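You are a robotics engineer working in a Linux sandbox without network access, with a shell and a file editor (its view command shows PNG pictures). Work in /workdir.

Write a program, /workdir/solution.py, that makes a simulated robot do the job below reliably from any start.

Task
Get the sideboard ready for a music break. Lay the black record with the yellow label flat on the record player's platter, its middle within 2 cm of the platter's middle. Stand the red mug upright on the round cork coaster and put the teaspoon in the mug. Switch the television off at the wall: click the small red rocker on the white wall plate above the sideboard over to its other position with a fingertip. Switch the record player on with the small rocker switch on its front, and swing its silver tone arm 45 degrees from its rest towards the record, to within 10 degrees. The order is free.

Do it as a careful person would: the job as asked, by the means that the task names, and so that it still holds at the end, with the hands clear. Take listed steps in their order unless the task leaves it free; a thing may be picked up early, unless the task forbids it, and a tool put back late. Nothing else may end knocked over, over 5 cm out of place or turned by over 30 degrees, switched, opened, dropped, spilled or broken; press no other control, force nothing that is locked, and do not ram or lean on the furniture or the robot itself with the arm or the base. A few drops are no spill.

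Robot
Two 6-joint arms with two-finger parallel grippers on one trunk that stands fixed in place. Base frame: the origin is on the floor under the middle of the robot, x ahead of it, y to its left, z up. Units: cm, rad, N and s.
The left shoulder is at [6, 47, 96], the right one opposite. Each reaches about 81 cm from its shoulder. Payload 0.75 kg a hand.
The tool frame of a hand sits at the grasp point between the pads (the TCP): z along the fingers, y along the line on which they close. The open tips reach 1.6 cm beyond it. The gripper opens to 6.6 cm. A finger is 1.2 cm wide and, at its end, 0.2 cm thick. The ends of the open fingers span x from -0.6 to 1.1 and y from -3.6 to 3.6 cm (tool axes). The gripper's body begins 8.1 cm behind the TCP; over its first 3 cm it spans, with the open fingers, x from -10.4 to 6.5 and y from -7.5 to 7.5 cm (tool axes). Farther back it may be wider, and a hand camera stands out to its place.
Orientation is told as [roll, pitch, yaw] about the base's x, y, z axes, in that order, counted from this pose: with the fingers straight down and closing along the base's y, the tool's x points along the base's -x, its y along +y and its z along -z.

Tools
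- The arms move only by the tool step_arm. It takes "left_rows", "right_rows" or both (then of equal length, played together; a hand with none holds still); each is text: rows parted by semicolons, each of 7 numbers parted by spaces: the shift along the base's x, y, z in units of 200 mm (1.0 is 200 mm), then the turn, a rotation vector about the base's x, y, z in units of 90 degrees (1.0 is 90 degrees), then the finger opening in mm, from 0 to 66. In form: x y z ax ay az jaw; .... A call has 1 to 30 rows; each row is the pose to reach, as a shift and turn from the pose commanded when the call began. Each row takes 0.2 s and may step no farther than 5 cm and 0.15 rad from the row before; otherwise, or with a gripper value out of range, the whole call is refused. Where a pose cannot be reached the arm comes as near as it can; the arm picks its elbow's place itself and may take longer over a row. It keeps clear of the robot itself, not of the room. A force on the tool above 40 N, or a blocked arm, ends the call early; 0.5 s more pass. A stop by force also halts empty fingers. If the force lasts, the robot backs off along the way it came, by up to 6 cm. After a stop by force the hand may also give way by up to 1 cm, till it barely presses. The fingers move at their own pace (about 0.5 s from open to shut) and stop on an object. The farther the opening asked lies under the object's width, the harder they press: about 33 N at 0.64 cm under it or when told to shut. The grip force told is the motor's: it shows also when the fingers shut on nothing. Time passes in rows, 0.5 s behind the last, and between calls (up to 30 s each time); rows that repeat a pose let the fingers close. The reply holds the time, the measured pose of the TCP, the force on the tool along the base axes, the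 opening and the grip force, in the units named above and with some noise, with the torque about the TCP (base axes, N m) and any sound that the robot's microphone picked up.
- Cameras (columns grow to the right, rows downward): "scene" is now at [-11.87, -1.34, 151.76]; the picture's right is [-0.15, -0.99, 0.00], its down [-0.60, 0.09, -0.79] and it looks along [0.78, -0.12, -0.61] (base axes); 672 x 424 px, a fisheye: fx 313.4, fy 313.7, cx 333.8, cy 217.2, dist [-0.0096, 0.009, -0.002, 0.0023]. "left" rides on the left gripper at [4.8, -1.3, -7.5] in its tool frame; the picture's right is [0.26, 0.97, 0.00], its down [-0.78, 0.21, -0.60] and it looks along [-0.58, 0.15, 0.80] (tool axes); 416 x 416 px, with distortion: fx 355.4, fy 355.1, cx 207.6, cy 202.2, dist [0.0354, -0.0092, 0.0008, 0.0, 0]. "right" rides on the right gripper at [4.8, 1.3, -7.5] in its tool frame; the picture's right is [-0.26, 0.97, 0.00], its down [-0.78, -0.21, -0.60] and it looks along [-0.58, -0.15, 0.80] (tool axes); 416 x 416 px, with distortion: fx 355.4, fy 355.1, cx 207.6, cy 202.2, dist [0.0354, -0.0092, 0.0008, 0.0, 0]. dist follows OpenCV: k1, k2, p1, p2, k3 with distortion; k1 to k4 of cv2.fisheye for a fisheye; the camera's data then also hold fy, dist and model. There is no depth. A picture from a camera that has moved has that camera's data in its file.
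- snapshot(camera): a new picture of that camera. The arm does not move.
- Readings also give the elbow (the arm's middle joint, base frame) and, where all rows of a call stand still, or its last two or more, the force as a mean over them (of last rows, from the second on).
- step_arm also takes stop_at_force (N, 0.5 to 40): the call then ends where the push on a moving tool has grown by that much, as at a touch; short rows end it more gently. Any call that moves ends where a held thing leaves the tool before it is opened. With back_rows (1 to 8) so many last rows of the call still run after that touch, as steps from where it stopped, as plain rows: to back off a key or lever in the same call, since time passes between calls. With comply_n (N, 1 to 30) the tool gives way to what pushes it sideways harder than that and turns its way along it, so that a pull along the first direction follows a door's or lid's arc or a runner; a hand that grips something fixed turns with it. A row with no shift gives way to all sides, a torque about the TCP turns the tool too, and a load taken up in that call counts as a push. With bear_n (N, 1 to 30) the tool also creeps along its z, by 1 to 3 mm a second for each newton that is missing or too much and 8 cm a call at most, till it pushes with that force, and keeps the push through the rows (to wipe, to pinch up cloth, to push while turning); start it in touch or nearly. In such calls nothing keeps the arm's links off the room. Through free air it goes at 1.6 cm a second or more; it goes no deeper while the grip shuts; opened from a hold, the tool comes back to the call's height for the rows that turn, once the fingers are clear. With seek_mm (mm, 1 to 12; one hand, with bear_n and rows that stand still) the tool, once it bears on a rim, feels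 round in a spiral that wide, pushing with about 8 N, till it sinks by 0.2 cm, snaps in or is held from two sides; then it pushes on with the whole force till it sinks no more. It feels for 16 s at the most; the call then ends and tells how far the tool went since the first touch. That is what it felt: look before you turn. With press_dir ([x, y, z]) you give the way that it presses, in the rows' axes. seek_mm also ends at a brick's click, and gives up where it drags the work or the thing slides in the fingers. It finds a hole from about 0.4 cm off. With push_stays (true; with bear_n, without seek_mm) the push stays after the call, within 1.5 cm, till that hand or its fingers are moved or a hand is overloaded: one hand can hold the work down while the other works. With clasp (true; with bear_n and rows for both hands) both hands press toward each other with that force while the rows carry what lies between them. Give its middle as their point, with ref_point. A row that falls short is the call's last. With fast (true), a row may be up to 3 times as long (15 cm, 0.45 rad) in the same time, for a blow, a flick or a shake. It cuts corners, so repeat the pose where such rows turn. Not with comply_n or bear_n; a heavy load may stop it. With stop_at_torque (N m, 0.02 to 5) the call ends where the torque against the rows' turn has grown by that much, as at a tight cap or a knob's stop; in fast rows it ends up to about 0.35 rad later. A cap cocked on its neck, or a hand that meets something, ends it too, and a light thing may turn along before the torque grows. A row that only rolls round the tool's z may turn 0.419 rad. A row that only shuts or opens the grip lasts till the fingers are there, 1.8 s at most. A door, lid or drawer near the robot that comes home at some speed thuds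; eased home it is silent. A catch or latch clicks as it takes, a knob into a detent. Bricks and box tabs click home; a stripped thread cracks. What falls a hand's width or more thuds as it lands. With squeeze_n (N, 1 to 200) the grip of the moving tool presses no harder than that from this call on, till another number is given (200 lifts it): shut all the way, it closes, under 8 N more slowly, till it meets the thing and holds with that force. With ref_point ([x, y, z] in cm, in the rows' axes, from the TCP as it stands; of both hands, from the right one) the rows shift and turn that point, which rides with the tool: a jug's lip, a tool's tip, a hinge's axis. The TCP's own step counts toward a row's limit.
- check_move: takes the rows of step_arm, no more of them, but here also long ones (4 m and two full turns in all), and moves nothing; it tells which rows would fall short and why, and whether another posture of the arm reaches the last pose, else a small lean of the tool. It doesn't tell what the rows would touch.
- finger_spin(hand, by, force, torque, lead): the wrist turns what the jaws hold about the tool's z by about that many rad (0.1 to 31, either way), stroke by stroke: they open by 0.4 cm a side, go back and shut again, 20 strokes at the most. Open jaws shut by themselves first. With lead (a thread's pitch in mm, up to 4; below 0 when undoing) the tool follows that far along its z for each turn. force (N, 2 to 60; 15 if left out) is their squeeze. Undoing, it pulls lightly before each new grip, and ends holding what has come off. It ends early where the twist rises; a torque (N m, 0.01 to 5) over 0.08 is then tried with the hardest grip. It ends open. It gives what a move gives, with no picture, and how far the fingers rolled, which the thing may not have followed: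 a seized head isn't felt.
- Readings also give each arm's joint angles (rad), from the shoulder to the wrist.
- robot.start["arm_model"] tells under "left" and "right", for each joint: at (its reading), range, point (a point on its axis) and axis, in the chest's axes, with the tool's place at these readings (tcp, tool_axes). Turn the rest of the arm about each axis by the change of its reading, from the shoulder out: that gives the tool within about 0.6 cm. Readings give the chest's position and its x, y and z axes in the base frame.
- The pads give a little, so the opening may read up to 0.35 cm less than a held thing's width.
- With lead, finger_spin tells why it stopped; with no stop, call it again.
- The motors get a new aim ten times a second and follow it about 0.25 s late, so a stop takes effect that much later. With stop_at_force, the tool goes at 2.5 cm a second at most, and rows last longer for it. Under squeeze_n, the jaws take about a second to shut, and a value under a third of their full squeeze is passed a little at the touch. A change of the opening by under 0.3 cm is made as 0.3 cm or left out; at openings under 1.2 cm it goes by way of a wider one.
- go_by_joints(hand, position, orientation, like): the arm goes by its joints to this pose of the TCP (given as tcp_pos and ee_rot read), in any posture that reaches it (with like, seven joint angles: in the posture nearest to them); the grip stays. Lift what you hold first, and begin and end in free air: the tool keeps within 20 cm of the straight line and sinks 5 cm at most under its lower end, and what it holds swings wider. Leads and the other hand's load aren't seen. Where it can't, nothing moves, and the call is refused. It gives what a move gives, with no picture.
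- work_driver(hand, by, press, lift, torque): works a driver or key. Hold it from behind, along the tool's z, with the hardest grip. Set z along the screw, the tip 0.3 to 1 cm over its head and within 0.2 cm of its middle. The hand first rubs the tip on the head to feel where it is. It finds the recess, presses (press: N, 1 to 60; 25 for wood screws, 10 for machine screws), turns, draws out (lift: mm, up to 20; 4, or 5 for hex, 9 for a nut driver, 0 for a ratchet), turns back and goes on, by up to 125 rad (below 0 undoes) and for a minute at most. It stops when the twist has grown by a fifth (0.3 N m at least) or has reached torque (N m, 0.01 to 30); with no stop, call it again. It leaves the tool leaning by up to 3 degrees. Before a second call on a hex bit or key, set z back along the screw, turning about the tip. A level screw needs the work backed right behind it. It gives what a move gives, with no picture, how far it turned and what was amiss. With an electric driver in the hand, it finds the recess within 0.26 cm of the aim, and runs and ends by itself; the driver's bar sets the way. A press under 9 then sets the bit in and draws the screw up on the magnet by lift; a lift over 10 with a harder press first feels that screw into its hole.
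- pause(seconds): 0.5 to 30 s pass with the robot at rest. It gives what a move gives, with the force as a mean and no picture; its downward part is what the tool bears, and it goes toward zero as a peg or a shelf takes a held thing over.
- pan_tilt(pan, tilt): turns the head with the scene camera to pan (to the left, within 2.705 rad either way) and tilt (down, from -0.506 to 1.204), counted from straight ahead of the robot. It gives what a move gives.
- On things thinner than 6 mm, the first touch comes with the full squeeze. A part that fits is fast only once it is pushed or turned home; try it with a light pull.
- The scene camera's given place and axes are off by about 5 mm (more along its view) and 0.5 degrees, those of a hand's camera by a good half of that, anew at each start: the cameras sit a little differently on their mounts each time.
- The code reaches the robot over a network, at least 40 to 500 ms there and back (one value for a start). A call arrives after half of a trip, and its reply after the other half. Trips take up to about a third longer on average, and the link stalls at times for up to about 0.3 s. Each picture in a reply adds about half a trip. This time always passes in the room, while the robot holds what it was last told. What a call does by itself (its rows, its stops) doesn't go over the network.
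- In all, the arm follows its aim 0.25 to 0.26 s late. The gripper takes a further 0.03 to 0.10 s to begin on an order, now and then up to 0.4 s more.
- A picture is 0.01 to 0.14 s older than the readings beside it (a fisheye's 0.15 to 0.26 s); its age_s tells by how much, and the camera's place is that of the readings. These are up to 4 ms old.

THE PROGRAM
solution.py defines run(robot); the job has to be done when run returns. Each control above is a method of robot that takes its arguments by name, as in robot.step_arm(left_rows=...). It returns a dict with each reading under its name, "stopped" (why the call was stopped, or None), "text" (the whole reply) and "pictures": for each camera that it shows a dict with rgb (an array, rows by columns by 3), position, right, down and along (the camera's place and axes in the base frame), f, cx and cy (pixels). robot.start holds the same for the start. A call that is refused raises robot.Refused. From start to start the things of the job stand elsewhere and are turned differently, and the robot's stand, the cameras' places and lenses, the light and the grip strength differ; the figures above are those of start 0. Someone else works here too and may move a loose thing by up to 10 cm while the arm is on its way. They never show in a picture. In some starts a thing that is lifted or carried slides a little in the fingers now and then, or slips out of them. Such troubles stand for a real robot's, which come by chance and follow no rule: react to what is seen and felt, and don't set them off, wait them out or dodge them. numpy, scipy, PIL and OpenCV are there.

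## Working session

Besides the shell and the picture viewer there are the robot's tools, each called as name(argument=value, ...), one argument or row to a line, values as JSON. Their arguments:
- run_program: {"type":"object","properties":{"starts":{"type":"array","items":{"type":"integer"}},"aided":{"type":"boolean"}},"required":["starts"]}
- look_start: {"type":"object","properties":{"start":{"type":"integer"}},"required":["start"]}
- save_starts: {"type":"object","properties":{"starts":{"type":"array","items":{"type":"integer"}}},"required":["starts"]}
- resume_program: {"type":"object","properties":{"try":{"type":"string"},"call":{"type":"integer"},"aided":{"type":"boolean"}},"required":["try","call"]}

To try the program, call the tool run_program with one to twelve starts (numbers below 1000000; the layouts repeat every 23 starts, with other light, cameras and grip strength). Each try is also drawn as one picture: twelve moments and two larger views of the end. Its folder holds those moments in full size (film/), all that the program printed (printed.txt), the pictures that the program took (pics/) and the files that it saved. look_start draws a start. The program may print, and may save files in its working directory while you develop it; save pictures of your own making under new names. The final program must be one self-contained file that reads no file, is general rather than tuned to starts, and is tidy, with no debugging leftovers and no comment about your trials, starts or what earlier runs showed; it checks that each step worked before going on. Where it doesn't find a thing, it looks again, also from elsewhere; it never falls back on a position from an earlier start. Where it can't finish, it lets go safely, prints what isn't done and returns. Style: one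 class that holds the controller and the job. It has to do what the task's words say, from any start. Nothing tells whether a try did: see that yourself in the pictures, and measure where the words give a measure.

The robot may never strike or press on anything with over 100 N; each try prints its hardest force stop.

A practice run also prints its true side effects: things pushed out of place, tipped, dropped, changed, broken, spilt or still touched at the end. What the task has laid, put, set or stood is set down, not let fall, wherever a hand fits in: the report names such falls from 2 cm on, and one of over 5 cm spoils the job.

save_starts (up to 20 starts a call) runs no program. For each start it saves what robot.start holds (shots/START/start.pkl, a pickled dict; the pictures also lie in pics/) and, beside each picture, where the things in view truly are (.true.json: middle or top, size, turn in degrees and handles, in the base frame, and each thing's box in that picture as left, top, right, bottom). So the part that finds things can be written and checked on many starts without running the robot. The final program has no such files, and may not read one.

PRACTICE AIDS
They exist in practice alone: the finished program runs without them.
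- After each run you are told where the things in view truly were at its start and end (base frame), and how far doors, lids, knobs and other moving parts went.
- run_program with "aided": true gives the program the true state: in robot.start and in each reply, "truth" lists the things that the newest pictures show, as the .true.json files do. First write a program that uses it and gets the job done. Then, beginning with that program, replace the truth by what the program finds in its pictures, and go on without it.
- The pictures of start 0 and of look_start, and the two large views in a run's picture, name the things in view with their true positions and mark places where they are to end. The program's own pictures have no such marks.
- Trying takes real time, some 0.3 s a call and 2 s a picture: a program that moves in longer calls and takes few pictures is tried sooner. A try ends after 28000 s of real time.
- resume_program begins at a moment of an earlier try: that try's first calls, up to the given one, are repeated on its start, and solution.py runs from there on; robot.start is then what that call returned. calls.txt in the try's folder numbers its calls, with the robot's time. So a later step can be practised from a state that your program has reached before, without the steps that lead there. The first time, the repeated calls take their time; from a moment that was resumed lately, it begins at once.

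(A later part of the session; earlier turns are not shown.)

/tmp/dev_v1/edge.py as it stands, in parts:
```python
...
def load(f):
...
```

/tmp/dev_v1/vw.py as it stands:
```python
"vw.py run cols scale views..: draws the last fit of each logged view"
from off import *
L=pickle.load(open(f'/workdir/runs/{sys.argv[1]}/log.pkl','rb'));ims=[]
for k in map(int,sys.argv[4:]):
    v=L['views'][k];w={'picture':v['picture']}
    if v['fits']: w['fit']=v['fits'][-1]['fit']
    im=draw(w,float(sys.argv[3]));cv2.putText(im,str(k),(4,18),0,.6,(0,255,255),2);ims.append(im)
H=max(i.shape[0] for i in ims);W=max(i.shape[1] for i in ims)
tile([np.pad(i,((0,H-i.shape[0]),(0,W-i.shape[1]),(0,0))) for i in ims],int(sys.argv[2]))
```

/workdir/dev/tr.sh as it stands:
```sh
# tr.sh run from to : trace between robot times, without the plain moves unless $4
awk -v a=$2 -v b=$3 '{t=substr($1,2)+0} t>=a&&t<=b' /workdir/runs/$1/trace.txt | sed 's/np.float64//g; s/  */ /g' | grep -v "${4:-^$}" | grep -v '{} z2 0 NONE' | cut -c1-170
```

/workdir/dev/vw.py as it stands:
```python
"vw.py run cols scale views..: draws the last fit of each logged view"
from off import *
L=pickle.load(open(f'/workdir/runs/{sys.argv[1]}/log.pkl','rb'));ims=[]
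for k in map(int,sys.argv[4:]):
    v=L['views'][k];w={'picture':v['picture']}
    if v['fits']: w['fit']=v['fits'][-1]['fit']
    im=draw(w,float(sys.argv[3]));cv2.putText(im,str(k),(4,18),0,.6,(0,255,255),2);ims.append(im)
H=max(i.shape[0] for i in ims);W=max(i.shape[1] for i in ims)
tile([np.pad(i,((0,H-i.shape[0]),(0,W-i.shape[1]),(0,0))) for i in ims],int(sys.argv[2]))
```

View /workdir/runs/015_start207/film.png

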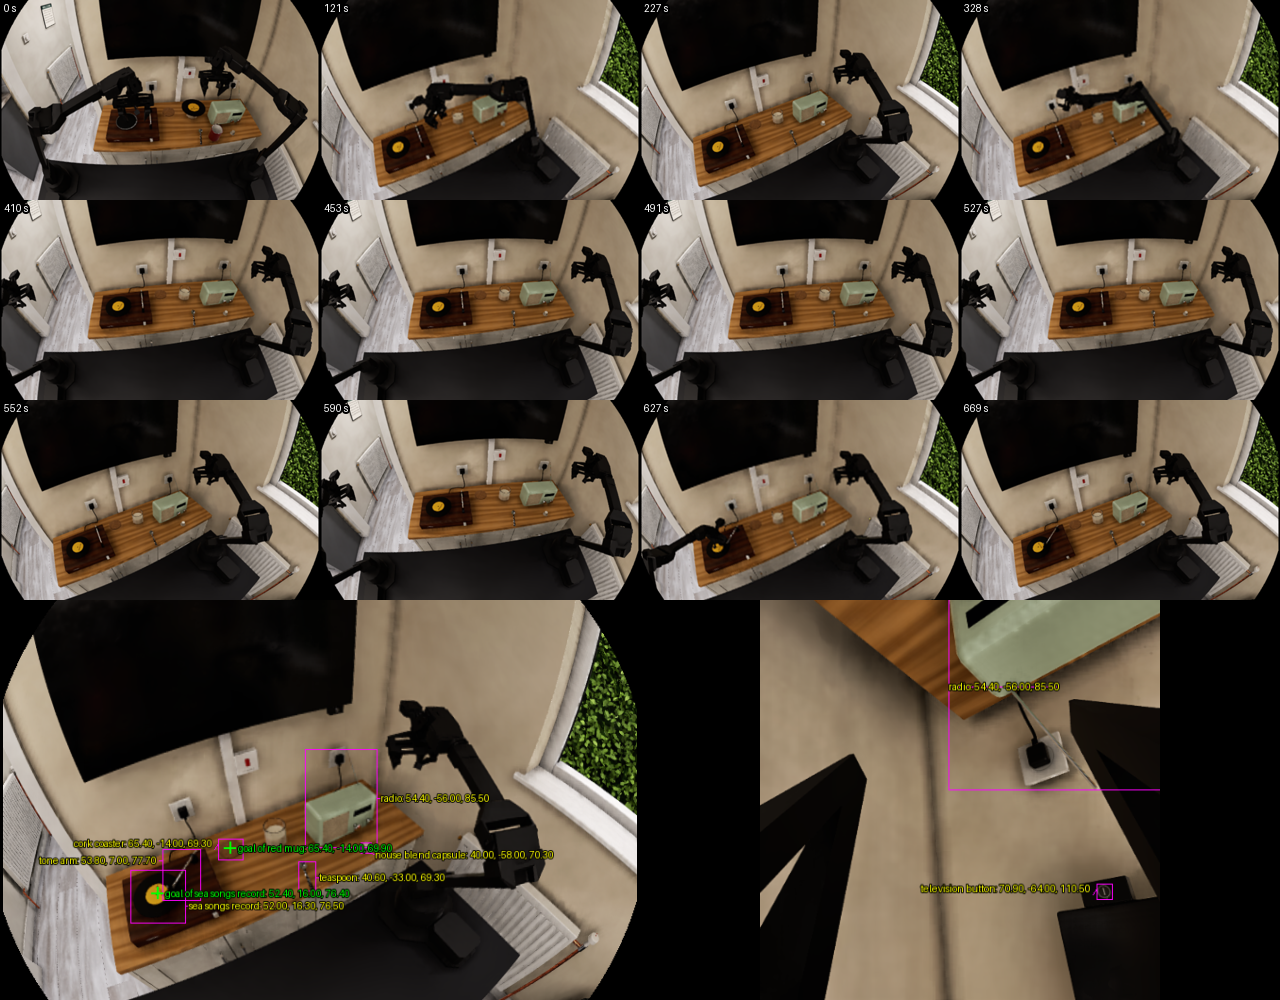

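```bash
cd /workdir/dev; echo 201; sh tr.sh 015_start201 30 125 'glide err\|  match\|holds' | cut -c1-130 | head -60; echo; echo 210; sh tr.sh 015_start210 0 400 'glide err\|  match\|holds\|step\|go_b' | cut -c1-150 | head -60
```

```text
201
[33] 10 go_b r [ 48.64 -18.89 88.01] jaw 6.59 F [-6.4, -11.8, 6.3] 
[34] 11 go_b r [ 48.62 -18.95 82.06] jaw 6.59 F [-7.0, -11.0, 9.5] 
[34] view 6 right {'wall rocker': 0.85, 'record': 0.81} z2 0 ok
[36] 12 step r [ 48.66 -18.77 82. ] jaw 4.01 F [-3.2, -6.8, 6.1] 
[38] 13 step r [ 50.64 -19.8 79.02] jaw 4.01 F [-9.0, -10.3, 9.6] 
[40] 14 step r [ 53.78 -21.62 79.09] jaw 4.01 F [-10.8, -9.9, 10.3] 
[42] 15 step r [ 53.96 -21.57 79.14] jaw 0.1 F [-6.3, -4.9, 7.1] 
[44] 16 step r [ 53.78 -21.79 83.36] jaw 0.08 F [9.3, 11.1, -13.3] 
[44] match {'wall rocker': (1.0)}
[44] view 7 right {'wall rocker': 1.0, 'record': 0.41} z2 0 ok
[44] view 8 scene {'player': 1.0, 'platter': 0.87, 'player rocker': 0.5, 'wall rocker': 1.0, 'record': 0.91} z2 5 ok
[44] >> set_down record platter right
[48] 17 go_b r [46.04 6.36 86.51] jaw 0.08 F [-1.0, -2.4, -7.7] 
[49] 18 go_b r [43.66 14.81 84.65] jaw 0.08 F [-9.7, -17.6, 7.1] 
[49] view 9 right {'player': 0.88, 'platter': 0.94, 'record': 0.27} z2 2 ok
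[49] view 10 scene {'player': 1.0, 'wall rocker': 1.0, 'record': 0.86} z2 5 ok
[49] view 11 scene {'player': 1.0, 'wall rocker': 1.0, 'record': 0.84} z2 0 ok
[54] 19 step r [44.27 13.94 81.64] jaw 0.1 F [4.5, 8.5, -3.9] 
[55] 20 step r [44.46 14.07 82.23] jaw 0.08 F [-2.5, -1.0, -7.2] 
[58] 21 step r [44.31 14.75 79.1 ] jaw 0.7 F [-8.6, -14.2, 13.2] 
[60] 22 step r [44.36 14.83 79.23] jaw 3.0 F [3.1, 7.9, -3.1] 
[63] 23 step r [40.28 11.03 84.66] jaw 3.0 F [8.3, 15.2, -10.4] 
[65] 24 step r [40.25 10.96 84.64] jaw 6.59 F [8.4, 14.3, -10.1] 
[65] >> lay_record
[65] >> inspect record
[67] 25 go_b r [ 56.71 -38.65 106.08] jaw 6.59 F [15.2, 5.8, 0.3] 
[69] 26 go_b r [ 30.83 -56.6 111.52] jaw 6.59 F [9.8, -2.7, 7.3] 
[72] 27 go_b l [ 44. 20.11 101.87] jaw 6.59 F [-16.1, 11.8, -6.2] 
[72] view 13 left {'player': 0.93, 'player rocker': 1.0, 'record': 0.05} z2 4 ok
[77] 28 go_b l [ 48.58 21.64 104.27] jaw 6.59 F [19.1, -10.2, 5.1] 
[77] view 14 left {'player': 0.19, 'player rocker': 0.0, 'record': 0.54} z2 18 ok
[82] 29 go_b l [ 55.77 22.47 104.86] jaw 6.59 F [-20.6, 14.9, -9.6] 
[82] view 15 left {'player': 0.83, 'record': 0.46} z2 16 ok
[85] 30 go_b l [48.06 19.01 97.38] jaw 6.59 F [16.8, -16.0, 0.9] 
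[85] view 16 left {'player': 0.93, 'player rocker': 0.78} z2 2 ok
[85] view 16 left {'record': 0.61} z2 2 ok
[85] find 16 record True score 0.84 [45.81 17.59 76.01] 0
[85] >> pick record left
[90] 31 go_b l [42.44 23.76 96.64] jaw 6.59 F [10.4, -12.2, -4.9] 
[92] 32 go_b l [30.96 23.45 76.2 ] jaw 6.59 F [3.1, -3.8, 5.4] 
[94] 33 go_b l [36.75 28.47 80.16] jaw 6.59 F [7.8, -2.7, 5.2] 
[94] view 17 left {'player': 1.0, 'record': 0.15} z2 8 ok
[94] !! RuntimeError('the record is no longer where it was')
[94] >> lay_record
[94] >> inspect record
[98] 34 go_b l [37.89 25.43 86.42] jaw 6.59 F [10.5, -2.6, -14.5] 
[100] 35 go_b l [40.18 18.67 96.36] jaw 6.59 F [1.1, -1.2, -9.3] 
[100] view 18 left {'player': 1.0} z2 1 ok
[100] view 18 left {'record': 0.8} z2 2 ok
[100] find 18 record True score 0.96 [45.76 17.6 76.68] 0
[100] >> pick record left
[105] 36 go_b l [49.46 27.37 95.53] jaw 6.59 F [6.5, -5.0, 2.8] 
[108] 37 go_b l [36.67 28.48 80.89] jaw 6.59 F [8.5, -3.0, 5.2] 
[108] view 19 left {'player': 0.94, 'record': 0.19} z2 1 ok
[108] !! RuntimeError('the record is no longer where it was')
[108] >> lay_record
[108] >> inspect record
[111] 38 go_b l [39.03 25.68 87.39] jaw 6.59 F [-2.2, 2.5, -13.7] 
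[114] 39 go_b l [45.12 18.51 97.71] jaw 6.59 F [-13.0, 8.9, -3.8] 
[114] view 20 left {'player': 1.0, 'player rocker': 1.0} z2 2 ok

210
[0] >> search player wall plate record radio
[1] 1 pan_ r [ 35.27 -34.41 106.33] jaw 6.6 F [-3.1, -0.7, -3.1] 
[6] view 0 scene {'player': 0.98, 'platter': 0.87} z2 0 ok
[6] find 0 player True score 0.54 [54.39 12.65 69. ] 0
[6] view 0 scene {'wall rocker': 1.0} z2 2 ok
[6] find 0 wall plate True score 0.00 [ 77.97 -29.29 96.65] 0
[6] view 0 scene {'record': 1.0} z2 14 ok
[6] find 0 record True score 1.00 [ 61.02 -30.35 78.84] 0
[6] find 0 radio True score 0.82 [ 56. -55. 69.] 0
[6] find 0 mug True score 0.99 [ 39.5 -50. 69. ] 0
[6] turn 0 red 35.0 0.03
[6] find 0 coaster True score 0.84 [ 53.5 -11.5 69. ] 0
[6] find 0 spoon True score 0.65 [ 46.5 -25. 69. ] 38
[6] >> lay_record
[6] >> inspect record
[13] view 2 right {'player': 0.79, 'platter': 1.0} z2 3 ok
[17] view 3 right {'record': 1.0} z2 3 ok
[22] view 4 right {'player': 0.82, 'platter': 1.0, 'player rocker': 0.81} z2 4 ok
[24] view 5 right {'record': 0.99} z2 1 ok
[24] find 5 record True score 0.98 [ 60.92 -30.97 78.25] 0
[24] >> pick record right
[35] view 6 right {'record': 0.96} z2 1 ok
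[45] view 7 right {'record': 0.85} z2 1 ok
[45] >> set_down record platter right
[49] view 8 right {'platter': 0.86, 'record': 0.82} z2 2 ok
[49] view 9 scene {'player': 1.0, 'wall rocker': 1.0, 'record': 0.86} z2 2 ok
[61] >> lay_record
[61] >> inspect record
[69] view 11 left {'player': 0.52, 'record': 0.81} z2 20 ok
[73] view 12 left {'player': 0.15, 'record': 0.56} z2 4 ok
[78] view 13 left {'player': 0.3, 'player rocker': 0.62, 'record': 0.76} z2 2 ok
[81] view 14 left {'player': 0.37} z2 1 NONE
[81] view 14 left {'record': 0.68} z2 2 ok
[81] find 14 record True score 0.89 [51.03 14.91 76.54] 0
[81] >> push_record
[86] view 15 left {'player': 0.47, 'record': 0.72} z2 5 ok
[96] >> lay_record
[96] >> inspect record
[98] view 16 left {'player': 0.67} z2 4 ok
[98] view 16 left {'record': 0.67} z2 0 ok
[98] find 16 record True score 0.93 [53.56 16.55 76.86] 0
[98] << lay_record True
[98] >> stand_mug
[98] >> inspect coaster
[104] view 17 right {'coaster': 0.64} z2 0 ok
[104] find 17 coaster True score 0.81 [ 53. -11.64 69. ] 0
[104] >> inspect mug
[107] view 18 right {'mug': 0.74} z2 8 ok
[107] find 18 mug True score 0.38 [ 38.87 -50.65 69. ] 0
[107] turn 18 red 355.0 0.26
[107] >> pick mug right
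[112] view 19 right {'mug': 0.94} z2 1 ok
[121] view 20 right {'mug': 0.61} z2 2 ok
[121] >> set_down mug coaster right
[128] view 21 right {'mug': 0.61} z2 0 ok
[128] view 22 scene {'player': 0.91, 'player rocker': 1.0, 'wall rocker': 1.0, 'record': -0.51, 'mug': 0.67} z2 3 ok
[141] >> stand_mug
[141] >> inspect mug
[142] view 23 right {'mug': 0.75} z2 4 ok
[142] find 23 mug True score 0.41 [ 52.79 -11.86 69.6 ] 0
```

```bash
cd /workdir/dev; for r in ../runs/01[0145]_start*; do echo -n "$(basename $r) "; sed -n '/>> set_down record/,/>> \(push\|stand\|pick\)/p' $r/trace.txt | sed '/>> \(push\|stand\|pick\)/q' | awk '/step/{p=$0} /glide err/{e=$0; l=p} /step/&&/jaw (2\.9|3\.0)/&&!d{d=1; print l, e} /find .* record/{print $0}' | sed 's/\[[0-9]*\]//g; s/  */ /g; s/glide err/err/; s/find [0-9]* record True score//; s/[0-9]* step//' | tr '\n' ' '; echo; done
```

```text
010_start0   r [46.66 11.21 78.79] jaw 0.67 F [-8.7, -16.4, 12.5] err [-0.02 0.48 1.53] rot 1.4   0.95 [52.99 15.75 76.48] 0 
010_start1   r [49.43 8.27 78.23] jaw 0.67 F [-11.4, -18.1, 11.0] err [0.14 0.34 0.81] rot 0.9   0.94 [56.62 11.56 77.05] 0 
010_start17   r [44.68 14.33 78.92] jaw 0.72 F [-7.8, -14.2, 12.2] err [0.12 0.46 1.58] rot 1.8   0.93 [49.75 19.63 77. ] 0 
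011_start17   r [44.25 14.31 78.88] jaw 0.66 F [-8.2, -14.8, 13.3] err [0.26 0.5 1.56] rot 1.5   0.93 [49.78 19.44 77.03] 0 
011_start2   l [44.46 37.45 78.39] jaw 0.41 F [-6.5, 0.9, 12.0] err [ 0.37 -0.08 0.69] rot 1.9   0.96 [52.52 36.91 77.04] 0 
014_start118   r [45.23 11.36 78.92] jaw 0.45 F [-9.9, -14.3, 10.6] err [0.42 0.32 1.48] rot 1.4   0.87 [48.9 14.8 76.51] 0 
014_start119   r [45.13 12.7 79.39] jaw 0.59 F [-9.7, -13.3, 12.0] err [0.3 0.65 1.92] rot 2.0   0.95 [51.31 17.05 76.65] 0 
014_start122   r [49.01 10.21 78.73] jaw 0.84 F [-10.1, -12.1, 12.9] err [0.2 0.35 1.37] rot 1.4   0.99 [55.21 15.03 76.67] 0 
014_start124   r [45.75 11.76 77.91] jaw 0.8 F [-10.0, -13.4, 11.0] err [0.13 0.28 0.87] rot 1.2   0.95 [52.27 16.41 76.62] 0 
014_start127   r [45.64 11.78 79.42] jaw 0.66 F [-7.9, -12.9, 12.2] err [0.2 0.56 1.81] rot 1.8   0.97 [51.81 15.94 76.58] 0 
014_start136   r [44.65 14.16 79.04] jaw 0.78 F [-9.6, -14.0, 15.6] err [0.17 0.68 1.77] rot 1.8   0.96 [50.12 19.8 76.82] 0 
015_start200   r [45.24 12.44 78.52] jaw 0.4 F [-9.0, -15.4, 11.2] err [0.23 0.32 1.09] rot 0.8   0.95 [51.67 16.49 76.86] 0 
015_start201   r [44.31 14.75 79.1 ] jaw 0.7 F [-8.6, -14.2, 13.2] err [-0.06 0.71 1.81] rot 2.2   0.84 [45.81 17.59 76.01] 0 
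015_start202   r [45.75 11.93 78.68] jaw 0.66 F [-8.8, -15.7, 12.4] err [0.13 0.53 1.75] rot 1.5   0.98 [51.85 16.6 76.36] 0 
015_start203   r [45.06 11.26 78.84] jaw 0.41 F [-8.6, -12.5, 10.9] err [0.23 0.25 1.32] rot 1.5   0.95 [51.48 15.89 76.86] 0 
015_start204   r [49.67 9.92 78.55] jaw 0.69 F [-9.5, -11.7, 13.8] err [0.13 0.44 1.28] rot 1.7   0.96 [55.33 15.19 76.48] 0 
015_start205   r [44.8 14.31 78.85] jaw 0.78 F [-9.1, -14.7, 15.0] err [0.18 0.59 1.6 ] rot 1.3   0.95 [50.49 20.02 76.81] 0 
015_start206   r [45.48 13.35 78.38] jaw 0.5 F [-9.0, -15.2, 12.5] err [0.14 0.44 0.98] rot 1.1   0.95 [50.88 19.4 76.83] 0 
015_start207   r [45.99 11.45 78.54] jaw 0.7 F [-11.6, -15.2, 12.1] err [0.04 0.58 1.38] rot 1.8   0.94 [52.25 15.8 76.36] 0 
015_start208   r [49.37 7.97 78.95] jaw 0.52 F [-10.7, -17.0, 11.7] err [0.06 0.51 1.63] rot 1.8   0.98 [53.3 9.92 76.83] 0 
015_start209   l [42.94 37.71 77.72] jaw 0.32 F [-6.4, 0.4, 9.2] err [0.25 0.18 0.18] rot 0.9   0.95 [51.82 36.82 77. ] 0 
015_start210   r [46.71 11.5 79.43] jaw 0.41 F [-8.6, -13.5, 12.4] err [0.35 0.53 1.96] rot 2.2   0.89 [51.03 14.91 76.54] 0 
015_start211   r [45.03 11.78 79.07] jaw 0.53 F [-8.3, -12.1, 9.2] err [0.23 0.39 1.45] rot 1.7   0.97 [51.55 15.88 76.34] 0 
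```

```bash
cd /workdir/dev; export OMP_NUM_THREADS=1 OPENBLAS_NUM_THREADS=1; python vw.py 015_start210 4 0.85 8 11 12 13 14 15 16 4
```

```text
(no output)
```

View /workdir/dev/s.png

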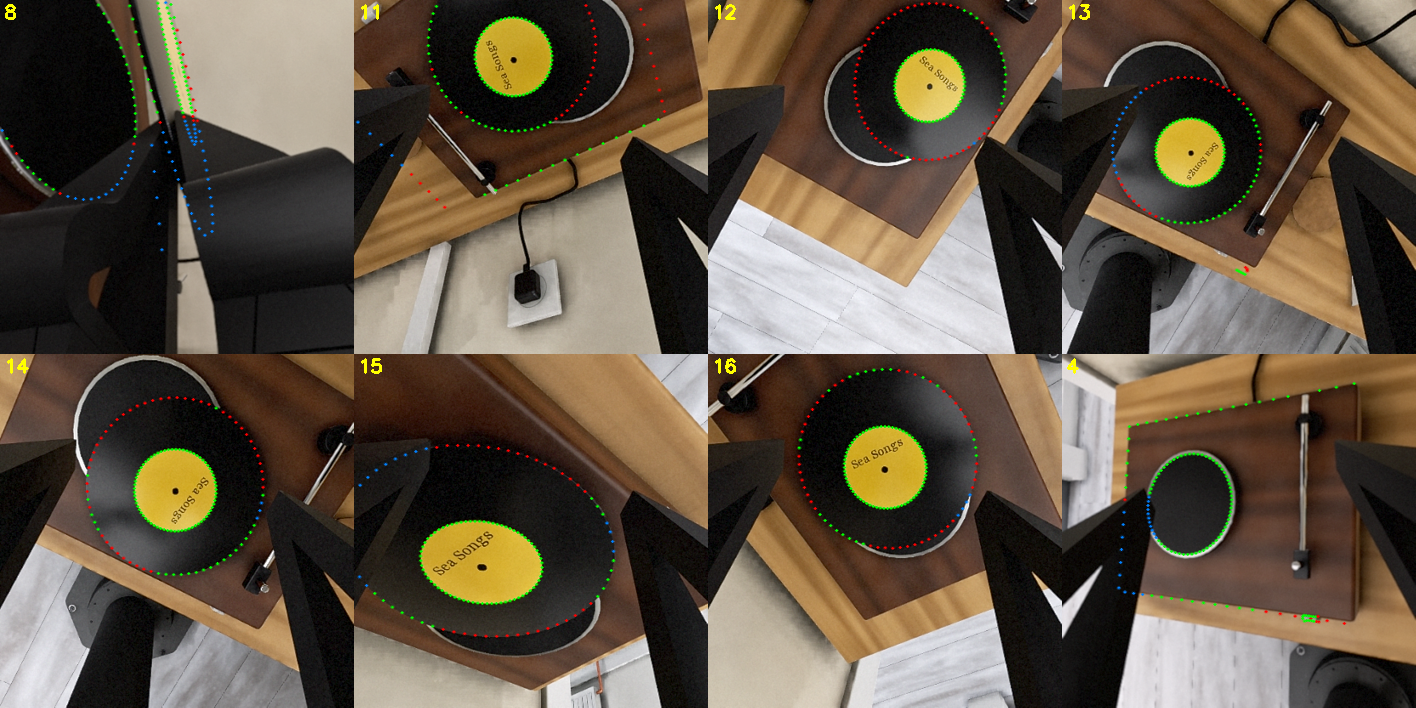

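```bash
cd /workdir/dev; python - <<'E'
import pickle,collections,re,glob
L=pickle.load(open('/workdir/runs/015_start201/log.pkl','rb'))
for i in (20,21,22):
    c,k,r=L['log'][i]
    print(i+1,c,str(k)[-150:]);print('   ',[l for l in r['text'].split('\n') if not l.startswith(('left_','chest','head','right_el','right_j','right j'))])
cnt=collections.Counter()
for f in glob.glob('/workdir/runs/015*/log.pkl'):
    for c,k,r in pickle.load(open(f,'rb'))['log']:
        for l in r['text'].split('\n'):
            if not l.startswith(('left_','right_','chest','head','t:','right j','left j')): cnt[re.sub(r'-?[\d.]+|left|right','#',l)[:260]]+=1
for l,n in cnt.most_common(): print(n,l)
E
grep -A1 ' 23 step' ../runs/015_start201/trace.txt
```

```text
21 step_arm 53 0.10755 0.00073 0.00000; -0.00790 -0.02133 -0.37914 -0.13130 0.11996 0.00072 0.00000; -0.00763 -0.02214 -0.40456 -0.14312 0.13238 0.00063 0.00000'}
    ['t: 58.0', 'right_tcp_pos: [43.5, 14.27, 78.63]', 'right_ee_rot: [-1.016, -0.023, 2.283]', 'right_ft_force: [-8.6, -14.2, 13.2]', 'right_ft_torque: [0.28, -1.0, -0.18]', 'right_gripper_width: 0.7', 'right_grasp_force: 31.8']
22 step_arm {'right_rows': '0.00000 0.00000 0.00000 0.00000 0.00000 0.00000 30.00000', 'squeeze_n': 200}
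    ['t: 60.1', 'right_tcp_pos: [43.55, 14.35, 78.76]', 'right_ee_rot: [-1.019, -0.011, 2.29]', 'right_ft_force: [3.1, 7.9, -3.1]', 'right_mean force: [2.82, 7.62, -3.55]', 'right_ft_torque: [-0.1, -0.03, -0.19]', 'right_gripper_width: 3.0', 'right_grasp_force: 0.5']
23 step_arm  -0.03494 0.01671 30.00000; -0.21195 -0.13661 0.42207 0.01990 -0.03480 0.01661 30.00000; -0.22326 -0.14813 0.46253 0.01969 -0.03466 0.01650 30.00000'}
    ['t: 63.4', 'right_tcp_pos: [39.47, 10.6, 84.26]', 'right_ee_rot: [-1.028, -0.014, 2.29]', 'right_ft_force: [8.3, 15.2, -10.4]', 'right_ft_torque: [-0.01, 0.12, 0.3]', 'right_gripper_width: 3.0', 'right_grasp_force: 0.1']
201 stops so far: #, the hardest at # N
24 stopped in row # (# hand): the force on the tool passed its limit at # N (the readings are from after the stop); the commanded pose is now the measured one
14 stopped in row # (# hand): the force on the tool changed by as much as was asked; the commanded pose now lies on the row's line, as far along as the tool got
3 stopped in row # (# hand): the held thing # the tool; the commanded pose is now the measured one
2 stopped (# hand): the held thing # the tool; the commanded pose is now the measured one
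1 heard: crash
[63]   23 step r [40.28 11.03 84.66] jaw 3.0 F [8.3, 15.2, -10.4] 
[63]    glide err [0.16 0.02 0.18] rot 0.4
```

```bash
cd /workdir/dev; echo 202; sh tr.sh 015_start202 0 330 'glide err\|  match\|holds\|step\|go_b\|pan_' | sed -n '/>> stand_mug/,$p' | cut -c1-120 | head -75; echo; echo 203;  sh tr.sh 015_start203 0 330 'glide err\|  match\|holds\|step\|go_b\|pan_\|view' | sed -n '/>> stand_mug/,$p' | cut -c1-120 | head -40
```

```text
202
[90] >> stand_mug
[90] >> inspect coaster
[96] view 17 right {'coaster': 0.69} z2 1 ok
[96] find 17 coaster True score 0.77 [ 67.02 -19.5 69. ] 0
[96] >> inspect mug
[99] view 18 right {'mug': 0.98} z2 1 ok
[99] find 18 mug True score 0.28 [ 42.72 -41.92 69. ] 0
[99] turn 18 red 195.0 0.06
[99] >> pick mug right
[106] view 19 right {'mug': 0.94} z2 1 ok
[115] view 20 right {'mug': 0.96} z2 0 ok
[115] >> set_down mug coaster right
[124] view 21 right {'mug': 0.96} z2 0 ok
[124] view 22 scene {'player': 1.0, 'player rocker': 1.0, 'wall rocker': 1.0, 'record': 0.69} z2 8 ok
[138] >> stand_mug
[138] >> inspect mug
[141] view 23 right {'mug': 0.76} z2 2 ok
[141] find 23 mug True score 0.23 [ 67.57 -19.41 69.6 ] 0
[141] turn 23 red 250.0 0.26
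[141] view 23 right {'coaster': 0.0} z2 0 NONE
[141] view 23 right {'coaster': 0.02} z2 0 NONE
[141] view 23 right {'coaster': 0.0} z2 0 NONE
[141] find 23 coaster False score 0.20
[141] << stand_mug True
[141] >> put_spoon_in
[141] >> inspect mug
[144] view 24 right {'mug': 0.74} z2 1 ok
[144] find 24 mug True score 0.26 [ 67.62 -19.38 69.6 ] 0
[144] turn 24 red 250.0 0.27
[144] >> inspect spoon
[148] view 25 right {'spoon': 0.76} z2 1 ok
[148] find 25 spoon True score 0.92 [ 40.69 -19.33 69. ] 51
[148] >> pick spoon right
[155] view 26 right {'spoon': 0.86} z2 1 ok
[164] view 27 right {'spoon': 0.96} z2 1 ok
[164] >> set_down spoon mug right
[169] view 28 right {'spoon': 0.78} z2 1 ok
[169] view 29 scene {'player': 1.0, 'player rocker': 1.0, 'wall rocker': 1.0, 'record': 0.71} z2 2 ok
[182] >> put_spoon_in
[182] >> inspect mug
[190] view 30 right {'mug': 0.74} z2 3 ok
[190] find 30 mug True score 0.24 [ 67.61 -19.64 69.6 ] 0
[190] turn 30 red 250.0 0.21
[190] turn 30 grey 90.0 0.26
[190] >> inspect spoon
[190] >> search spoon
[200] view 31 scene {'player': 1.0, 'player rocker': 1.0, 'wall rocker': 1.0, 'record': 0.7} z2 1 ok
[200] find 31 spoon True score 0.26 [ 42.5 -61. 69. ] 120
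[204] view 32 right {'spoon': 0.33} z2 1 NONE
[204] view 32 right {'spoon': 0.18} z2 1 NONE
[204] find 32 spoon False score 0.17
[204] >> search spoon
[209] view 33 scene {'player': 1.0, 'player rocker': 1.0, 'wall rocker': 1.0, 'record': 0.72} z2 1 ok
[209] find 33 spoon True score 0.25 [ 42.5 -61. 69. ] 120
[212] view 34 right {'spoon': 0.19} z2 1 NONE
[212] view 34 right {'spoon': 0.22} z2 3 NONE
[212] view 34 right {'spoon': 0.19} z2 0 NONE
[212] find 34 spoon False score 0.13
[212] >> search spoon
[218] view 35 scene {'player': 1.0, 'player rocker': 1.0, 'wall rocker': 1.0, 'record': 0.72} z2 0 ok
[218] find 35 spoon True score 0.24 [ 38. -57. 69.] -30
[223] view 36 right {'spoon': 0.29} z2 0 NONE
[223] view 36 right {'spoon': 0.19} z2 1 NONE
[223] view 36 right {'spoon': 0.22} z2 1 NONE
[223] find 36 spoon False score 0.16
[223] >> search spoon
[228] view 37 scene {'player': 1.0, 'player rocker': 1.0, 'wall rocker': 1.0, 'record': 0.73} z2 0 ok
[228] find 37 spoon True score 0.22 [ 60.5 -28.5 69. ] -112
[233] view 38 right {'spoon': 0.25} z2 19 NONE
[233] view 38 right {'spoon': 0.28} z2 18 NONE
[233] find 38 spoon False score 0.14
[233] >> search spoon
[239] view 39 scene {'player': 1.0, 'player rocker': 1.0, 'wall rocker': 1.0, 'record': 0.75} z2 0 ok
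[239] find 39 spoon True score 0.22 [ 58.5 -32.5 69. ] 60
[243] view 40 right {'spoon': 0.25} z2 13 NONE

203
[70] >> stand_mug
[70] >> inspect coaster
[76] find 15 coaster True score 0.75 [ 62.33 -18.07 69. ] 0
[76] >> inspect mug
[79] find 16 mug True score 0.39 [ 40.77 -42.52 69. ] 0
[79] turn 16 red 240.0 0.20
[79] >> pick mug right
[91] >> set_down mug coaster right
[108] >> stand_mug
[108] >> inspect mug
[111] find 22 mug True score 0.27 [ 63.35 -19.18 69.6 ] 0
[111] turn 22 red 310.0 0.20
[111] find 22 coaster False score 0.18
[111] >> pick mug right
[123] >> set_down mug coaster right
[135] >> stand_mug
[135] >> inspect mug
[137] find 27 mug True score 0.30 [ 63.03 -18.19 69.6 ] 0
[137] turn 27 red 315.0 0.29
[137] find 27 coaster False score 0.16
[137] << stand_mug True
[137] >> put_spoon_in
[137] >> inspect mug
[140] find 28 mug True score 0.33 [ 63.1 -17.94 69.6 ] 0
[140] turn 28 red 315.0 0.27
[140] >> inspect spoon
[143] find 29 spoon True score 0.91 [ 40.62 -16.3 69. ] 104
[143] >> pick spoon right
[159] >> set_down spoon mug right
[175] >> put_spoon_in
[175] >> inspect mug
[178] find 34 mug True score 0.42 [ 62.89 -17.97 69.6 ] 0
[178] turn 34 red 315.0 0.21
[178] turn 34 grey 24.0 0.47
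[178] << put_spoon_in True
[178] >> rocker_lean wall rocker
[185] match {'wall rocker': (0.9736842105263158)}
[185] match {'wall rocker': (1.0)}
[185] match {'wall rocker': (1.0)}
[185] match {'wall rocker': (1.0)}
```

```bash
cd /workdir/dev; export OMP_NUM_THREADS=1 OPENBLAS_NUM_THREADS=1; grep 'find.* \(mug\|record\) \|all_in_place\|>> stand\|!!' ../runs/015_start202/trace.txt | sed -n 8,24p | cut -c1-100; grep -A8 '>> all_in_place' ../runs/015_start203/trace.txt | cut -c1-130| head -12; echo 209; sh tr.sh 015_start209 60 260 'glide err\|  match\|holds\|view' | cut -c1-130 | sed -n '/>> stand_mug/,$p' | head -64
```

```text
[141] find 23 mug True score 0.23 [ 67.57 -19.41  69.6 ] 0
[144] find 24 mug True score 0.26 [ 67.62 -19.38  69.6 ] 0
[190] find 30 mug True score 0.24 [ 67.61 -19.64  69.6 ] 0
[269] !! RuntimeError('cannot find the spoon')
[273] find 47 mug True score 0.23 [ 67.51 -19.52  69.6 ] 0
[304] >> all_in_place
[312] find 51 record True score 1.00 [50.92 15.84 77.67] 0
[312] find 51 mug True score 1.00 [ 72.  -20.5  69.6] 0
[312] << all_in_place False
[312] >> all_in_place
[312] find 52 record True score 0.99 [51.05 15.89 77.53] 0
[312] find 52 mug True score 1.00 [ 72.  -20.5  69.6] 0
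[312] << all_in_place False
[316] find 53 record True score 0.99 [51.87 16.27 76.8 ] 0
[316] >> stand_mug
[367] !! RuntimeError('cannot make out the coaster')
[367] >> stand_mug
[207] >> all_in_place
[211]   91 go_b r [ 56.94 -41.46 102.68] jaw 6.59 F [13.9, 2.2, -7.4] 
[214]   92 go_b r [ 30.47 -57.04 111.2 ] jaw 6.59 F [3.2, -0.4, -7.3] 
[214] view 38 scene {'player': 1.0, 'player rocker': 1.0, 'wall rocker': 1.0, 'record': 0.92} z2 0 ok
[214] view 38 scene {'record': 0.95} z2 8 ok
[214] find 38 record True score 0.99 [50.99 15.59 77.43] 0
[214] find 38 mug True score 0.93 [ 69.5 -19.   69. ] 0
[214] turn 38 red 210.0 0.05
[214] << all_in_place False
[214] >> all_in_place
[214] view 39 scene {'player': 1.0, 'player rocker': 1.0, 'wall rocker': 1.0, 'record': 0.98} z2 0 ok
[214] view 39 scene {'record': 0.98} z2 8 ok
209
[80] >> stand_mug
[80] >> inspect coaster
[83] 31 go_b l [57.2 13.08 89.1 ] jaw 6.59 F [-20.6, 9.7, 0.1] 
[83] find 15 coaster True score 0.79 [62.4 8.62 69. ] 0
[83] >> inspect mug
[87] 32 go_b l [ 31.31 55.21 110.77] jaw 6.59 F [10.8, 2.3, 6.6] 
[89] 33 go_b r [ 36.91 -31.66 96.75] jaw 6.59 F [-12.8, -6.2, -4.8] 
[89] find 16 mug True score 0.42 [ 40.67 -28.89 69. ] 0
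[89] turn 16 red 185.0 0.18
[89] >> set_aside mug
[94] 34 go_b r [ 30.26 -56.79 111.28] jaw 6.59 F [8.2, -2.7, 8.6] 
[94] >> pick mug right
[102] 35 go_b r [ 40.52 -23.95 89.07] jaw 6.59 F [-8.7, -11.4, 1.0] 
[103] 36 go_b r [ 40.42 -23.97 83.16] jaw 6.59 F [1.4, 3.9, 4.6] 
[104] 37 step r [ 40.36 -24.17 82.73] jaw 3.58 F [-2.1, -4.0, 4.5] 
[106] 38 step r [ 42.15 -25.15 79.9 ] jaw 3.58 F [-8.7, -7.5, 5.8] 
[108] 39 step r [ 42.95 -25.58 77.51] jaw 3.58 F [-3.7, -2.3, 5.3] 
[109] 40 step r [ 42.97 -25.58 77.51] jaw 0.9 F [-2.9, -1.4, 6.9] 
[110] 41 step r [ 42.44 -25.86 81.34] jaw 0.7 F [5.2, 4.0, -12.5] 
[110] >> set_down mug free spot right
[113] 42 go_b r [ 38.26 -26.21 83.59] jaw 0.0 F [3.2, 1.7, 3.8] stopped (right hand): the held thing left the tool; the commanded 
[113] !! RuntimeError('the right arm was stopped (right hand): the held thing left the tool; the commanded pose is now the measure
[115] 43 step r [ 38.77 -26.17 83.38] jaw 3.39 F [4.5, 5.1, 0.7] 
[117] 44 step r [ 38.09 -24.78 89.93] jaw 3.39 F [-0.4, -1.5, -9.3] 
[119] 45 step r [ 38.08 -24.7 89.98] jaw 6.59 F [-2.7, -2.4, 0.2] 
[119] >> stand_mug
[119] >> inspect coaster
[122] 46 go_b r [ 30.28 -56.83 111.23] jaw 6.59 F [8.8, -2.1, 8.7] 
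[125] 47 go_b l [52.86 9.26 87.77] jaw 6.59 F [-19.6, 16.5, -0.7] 
[125] find 20 coaster True score 0.77 [62.32 8.6 69. ] 0
[125] >> inspect mug
[125] >> search mug
[127] 48 pan_ r [ 30.22 -56.9 111.19] jaw 6.59 F [4.0, -0.9, 1.4] 
[130] 49 go_b l [ 31.2 55.1 110.82] jaw 6.59 F [10.8, 1.7, 7.2] 
[130] find 21 mug True score 1.00 [ 48. -29. 69.] 0
[130] turn 21 red 125.0 0.05
[132] 50 go_b r [ 39.48 -35.41 94.26] jaw 6.59 F [2.4, -1.4, 5.7] 
[132] find 22 mug True score 0.67 [ 43.53 -26.21 69. ] 0
[132] turn 22 red 195.0 0.16
[132] >> set_aside mug
[136] 51 go_b r [ 30.23 -56.88 111.28] jaw 6.59 F [1.7, 0.4, -8.1] 
[136] >> pick mug right
[142] 52 go_b r [ 43.13 -21.75 89.6 ] jaw 6.59 F [-10.1, -10.9, 1.2] 
[143] 53 go_b r [ 43.08 -21.76 83.65] jaw 6.59 F [2.6, 2.9, 4.6] 
[144] 54 step r [ 43.06 -21.83 83.51] jaw 3.58 F [0.5, 0.7, 4.2] 
[146] 55 step r [ 44.56 -22.65 80.25] jaw 3.58 F [-9.9, -8.3, 5.3] 
[148] 56 step r [ 45.04 -22.75 77.5 ] jaw 3.58 F [-9.2, -8.7, 5.7] 
[149] 57 step r [ 45.18 -22.71 77.54] jaw 0.42 F [-5.8, -3.6, 5.2] 
[151] 58 step r [ 44.77 -23.01 81.47] jaw 0.42 F [5.4, 3.5, -11.9] 
[151] >> set_down mug free spot right
[155] 59 go_b r [40.79 -7.63 84.08] jaw 0.38 F [-4.8, -2.9, -8.9] 
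[157] 60 go_b r [37.27 6.1 81.47] jaw 0.38 F [-21.3, -25.0, 0.4] 
[160] 61 step r [37.63 6.38 78.7 ] jaw 0.38 F [-19.7, -24.7, 1.6] 
[161] 62 step r [37.49 6.58 78.65] jaw 0.38 F [-18.2, -23.8, 2.5] 
[162] 63 step r [37.6 6.77 77.51] jaw 0.38 F [-19.2, -24.2, 4.4] 
[164] 64 step r [37.59 6.76 77.63] jaw 3.39 F [-9.7, -13.1, 1.5] 
[166] 65 step r [38.65 5.78 85.86] jaw 3.39 F [-2.4, -1.3, -8.1] 
[168] 66 step r [38.78 5.83 86.39] jaw 6.59 F [6.3, 8.6, -3.4] 
[168] >> stand_mug
[168] >> inspect coaster
[169] 67 go_b r [36.26 1.49 98.46] jaw 6.59 F [17.1, 21.4, 4.1] 
[171] 68 go_b r [ 46.71 -32.6 110.12] jaw 6.59 F [16.6, 4.0, 7.9] 
[173] 69 go_b r [ 30.36 -56.89 111.35] jaw 6.59 F [7.9, -2.6, 9.0] 
[175] 70 go_b l [53.09 12.53 87.48] jaw 6.59 F [-16.4, 16.6, 0.4] 
```

```bash
cd /workdir/dev; export OMP_NUM_THREADS=1 OPENBLAS_NUM_THREADS=1; sh tr.sh 015_start209 175 480 'glide err\|  match\|holds\|turn\|!!\|inspect\|NONE' | cut -c1-125 | grep -v 'go_b\|view' | head -90
```

```text
[175] find 28 coaster True score 0.84 [62.65 8.51 69. ] 0
[178] find 29 mug True score 0.37 [40.79 8.58 69. ] 0
[178] >> pick mug left
[185] 73 step l [37.32 11.51 83.49] jaw 3.58 F [12.4, -10.9, -7.2] 
[187] 74 step l [37.21 9.62 80.44] jaw 3.58 F [-10.0, 9.3, 6.4] 
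[189] 75 step l [37.26 9.16 77.41] jaw 3.58 F [-9.7, 8.1, 6.0] 
[190] 76 step l [37.27 9.11 77.36] jaw 0.54 F [-8.7, 8.7, 6.8] 
[192] 77 step l [36.85 9.46 81.21] jaw 0.54 F [9.1, -8.3, -14.1] 
[192] >> set_down mug coaster left
[200] 80 step l [59.85 6.67 78.44] jaw 0.54 F [-17.8, 13.2, 2.6] 
[201] 81 step l [60.46 6.37 79.26] jaw 0.45 F [-4.6, 3.3, -7.6] 
[203] 82 step l [60.37 6.32 78.04] jaw 0.42 F [-9.2, 6.6, 5.1] 
[204] 83 step l [60.53 6.35 78.1 ] jaw 3.42 F [6.9, -3.9, 2.9] 
[206] 84 step l [59.43 7.41 86.31] jaw 3.42 F [21.8, -17.2, -4.8] 
[208] 85 step l [59.35 7.53 86.26] jaw 6.59 F [11.7, -9.3, -6.3] 
[208] >> stand_mug
[210] find 35 mug True score 0.37 [63.91 8.69 69.6 ] 0
[210] find 35 coaster False score 0.19
[210] << stand_mug True
[210] >> put_spoon_in
[213] find 36 mug True score 0.32 [63.98 8.8 69.6 ] 0
[220] find 37 spoon True score 0.84 [45. -7.01 69. ] 113
[220] >> set_aside spoon
[225] >> pick spoon right
[235] 93 step r [ 46.57 -10.68 75.24] jaw 3.2 F [-16.9, -15.8, 3.1] 
[237] 94 step r [ 46.26 -10.86 71.75] jaw 3.2 F [4.0, 4.5, 4.4] 
[238] 95 step r [ 46.57 -10.83 72. ] jaw 3.2 F [-5.2, -5.3, -2.5] 
[239] 96 step r [ 46.49 -10.87 70.48] jaw 3.2 F [-13.9, -14.3, 5.6] 
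[240] 97 step r [ 46.51 -10.76 70.5 ] jaw 1.09 F [-6.5, -6.9, 4.1] 
[242] 98 step r [ 46.62 -10.62 75.14] jaw 1.09 F [15.9, 13.2, -8.2] 
[242] >> set_down spoon free spot right
[249] 100 step r [36.77 0.01 71.66] jaw 1.09 F [-0.2, -1.4, 4.6] 
[250] 101 step r [36.46 -0.55 70.94] jaw 1.09 F [3.8, 5.9, 2.3] 
[251] 102 step r [36.67 -0.36 71.25] jaw 1.09 F [-2.1, -3.5, -8.1] 
[252] 103 step r [36.76 -0.38 70.58] jaw 1.09 F [-7.8, -10.7, 11.2] 
[254] 104 step r [36.74 -0.35 70.57] jaw 2.59 F [-0.1, 0.5, -0.4] 
[257] 105 step r [36.64 -0.45 78.66] jaw 2.59 F [-2.1, -3.7, -7.3] 
[258] 106 step r [36.71 -0.2 79.06] jaw 6.59 F [4.1, 6.2, -6.7] 
[258] >> put_spoon_in
[265] find 43 mug True score 0.37 [63.89 8.66 69.6 ] 0
[267] find 44 spoon True score 0.84 [40.89 0.39 69. ] 11
[267] >> pick spoon left
[275] 112 step l [35.69 -0.64 75.45] jaw 3.2 F [-6.7, 14.8, 4.6] 
[276] 113 step l [36.85 -0.51 72.14] jaw 3.2 F [-10.4, 20.2, 6.6] 
[277] 114 step l [36.64 -0.56 72.07] jaw 3.2 F [12.2, -22.1, -8.2] 
[279] 115 step l [36.36 -0.52 70.73] jaw 3.26 F [-11.2, 19.8, 9.7] 
[280] 116 step l [36.44 -0.58 70.74] jaw 1.09 F [-5.9, 9.8, 9.2] 
[283] 117 step l [36.45 -0.09 74.91] jaw 0.0 F [-3.9, 7.7, 1.0] stopped in row 6 (left hand): the held thing left the tool; t
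[284] 118 step l [36.46 -0.13 74.91] jaw 2.59 F [2.6, -4.8, 0.8] 
[286] 119 step l [35.89 0.06 82.49] jaw 2.59 F [-0.1, 1.1, -8.2] 
[288] 120 step l [35.87 -0.06 82.69] jaw 6.59 F [4.7, -8.3, -7.3] 
[288] >> put_spoon_in
[289] find 46 mug True score 0.33 [64.01 8.75 69.6 ] 0
[289] >> search spoon
[292] 122 pan_ r [ 30.3 -57. 111.43] jaw 6.59 F [0.6, 0.1, 0.3] 
[294] find 47 spoon True score 0.38 [41. 0.5 69. ] 7
[298] find 48 spoon True score 0.77 [40.71 0.63 69. ] 11
[298] >> pick spoon left
[306] 126 step l [35.48 -0.56 75.55] jaw 3.2 F [-9.1, 19.9, 5.4] 
[308] 127 step l [36.57 -0.1 72.13] jaw 3.2 F [-11.7, 19.1, 6.9] 
[309] 128 step l [36.57 -0.09 70.75] jaw 3.23 F [-12.0, 22.5, 10.8] 
[310] 129 step l [36.64 -0.05 70.73] jaw 1.09 F [-8.8, 17.5, 8.1] 
[312] 130 step l [36.27 -0.03 74.89] jaw 1.09 F [10.5, -21.8, -8.8] 
[312] >> set_down spoon mug left
[314] REFUSED it found no way there; nothing moved [ 0.75 0.94 0. 0.81 -0.98 0.75 -1.89] from [-1.11 0.59 1.36 0.26 1.12 -1.3
[322] 134 step l [65.71 8.7 87.37] jaw 1.09 F [3.6, -3.2, 4.2] 
[324] 135 step l [65.49 8.82 86.04] jaw 1.09 F [-4.1, 4.9, 4.6] 
[326] 136 step l [65.26 8.77 81.21] jaw 1.09 F [-18.5, 15.2, 10.7] 
[327] 137 step l [65.24 8.83 80.74] jaw 2.59 F [-11.0, 10.1, 5.5] 
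[331] 138 step l [59.65 8.71 86.18] jaw 2.59 F [16.4, -16.3, -10.0] 
[332] 139 step l [59.62 8.72 86.17] jaw 6.59 F [14.8, -15.3, -7.4] 
[332] >> put_spoon_in
[337] find 53 mug True score 0.31 [66.03 9.09 69.6 ] 0
[337] >> search spoon
[340] 141 pan_ r [ 30.33 -56.99 111.38] jaw 6.59 F [-0.6, 0.3, 0.4] 
[345] find 54 spoon True score 0.74 [54.5 8. 69. ] 0
[349] find 55 spoon True score 0.62 [54.66 8.12 69. ] 4
[349] >> pick spoon left
[356] 147 step l [49.47 7.52 75.52] jaw 3.17 F [-13.3, 16.1, 3.7] 
[358] 148 step l [50.51 8.01 72.12] jaw 3.17 F [-17.3, 17.3, 5.9] 
[359] 149 step l [50.35 7.98 70.71] jaw 3.23 F [-16.9, 17.0, 10.3] 
[360] 150 step l [50.48 7.94 70.67] jaw 1.09 F [-14.0, 14.8, 9.0] 
[362] 151 step l [50.12 7.89 74.92] jaw 1.09 F [19.3, -18.8, -9.7] 
[362] >> set_down spoon mug left
[364] REFUSED it found no way there; nothing moved [ 0.71 0.95 0. 0.81 -0.99 0.65 -1.94] from [-0.81 0.64 1.27 0.21 1.09 -0.9
[372] 155 step l [67.58 8.86 87.58] jaw 1.09 F [3.2, -4.2, 4.9] 
[373] 156 step l [67.45 9.01 86.25] jaw 1.09 F [-6.6, 5.7, 6.6] 
[376] 157 step l [67.31 8.9 81.53] jaw 1.09 F [-16.9, 14.9, 11.1] 
[377] 158 step l [67.26 8.93 81.27] jaw 2.59 F [-13.6, 10.7, 8.8] 
[380] 159 step l [61.6 9.4 86.61] jaw 2.59 F [16.2, -14.7, -9.2] 
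```

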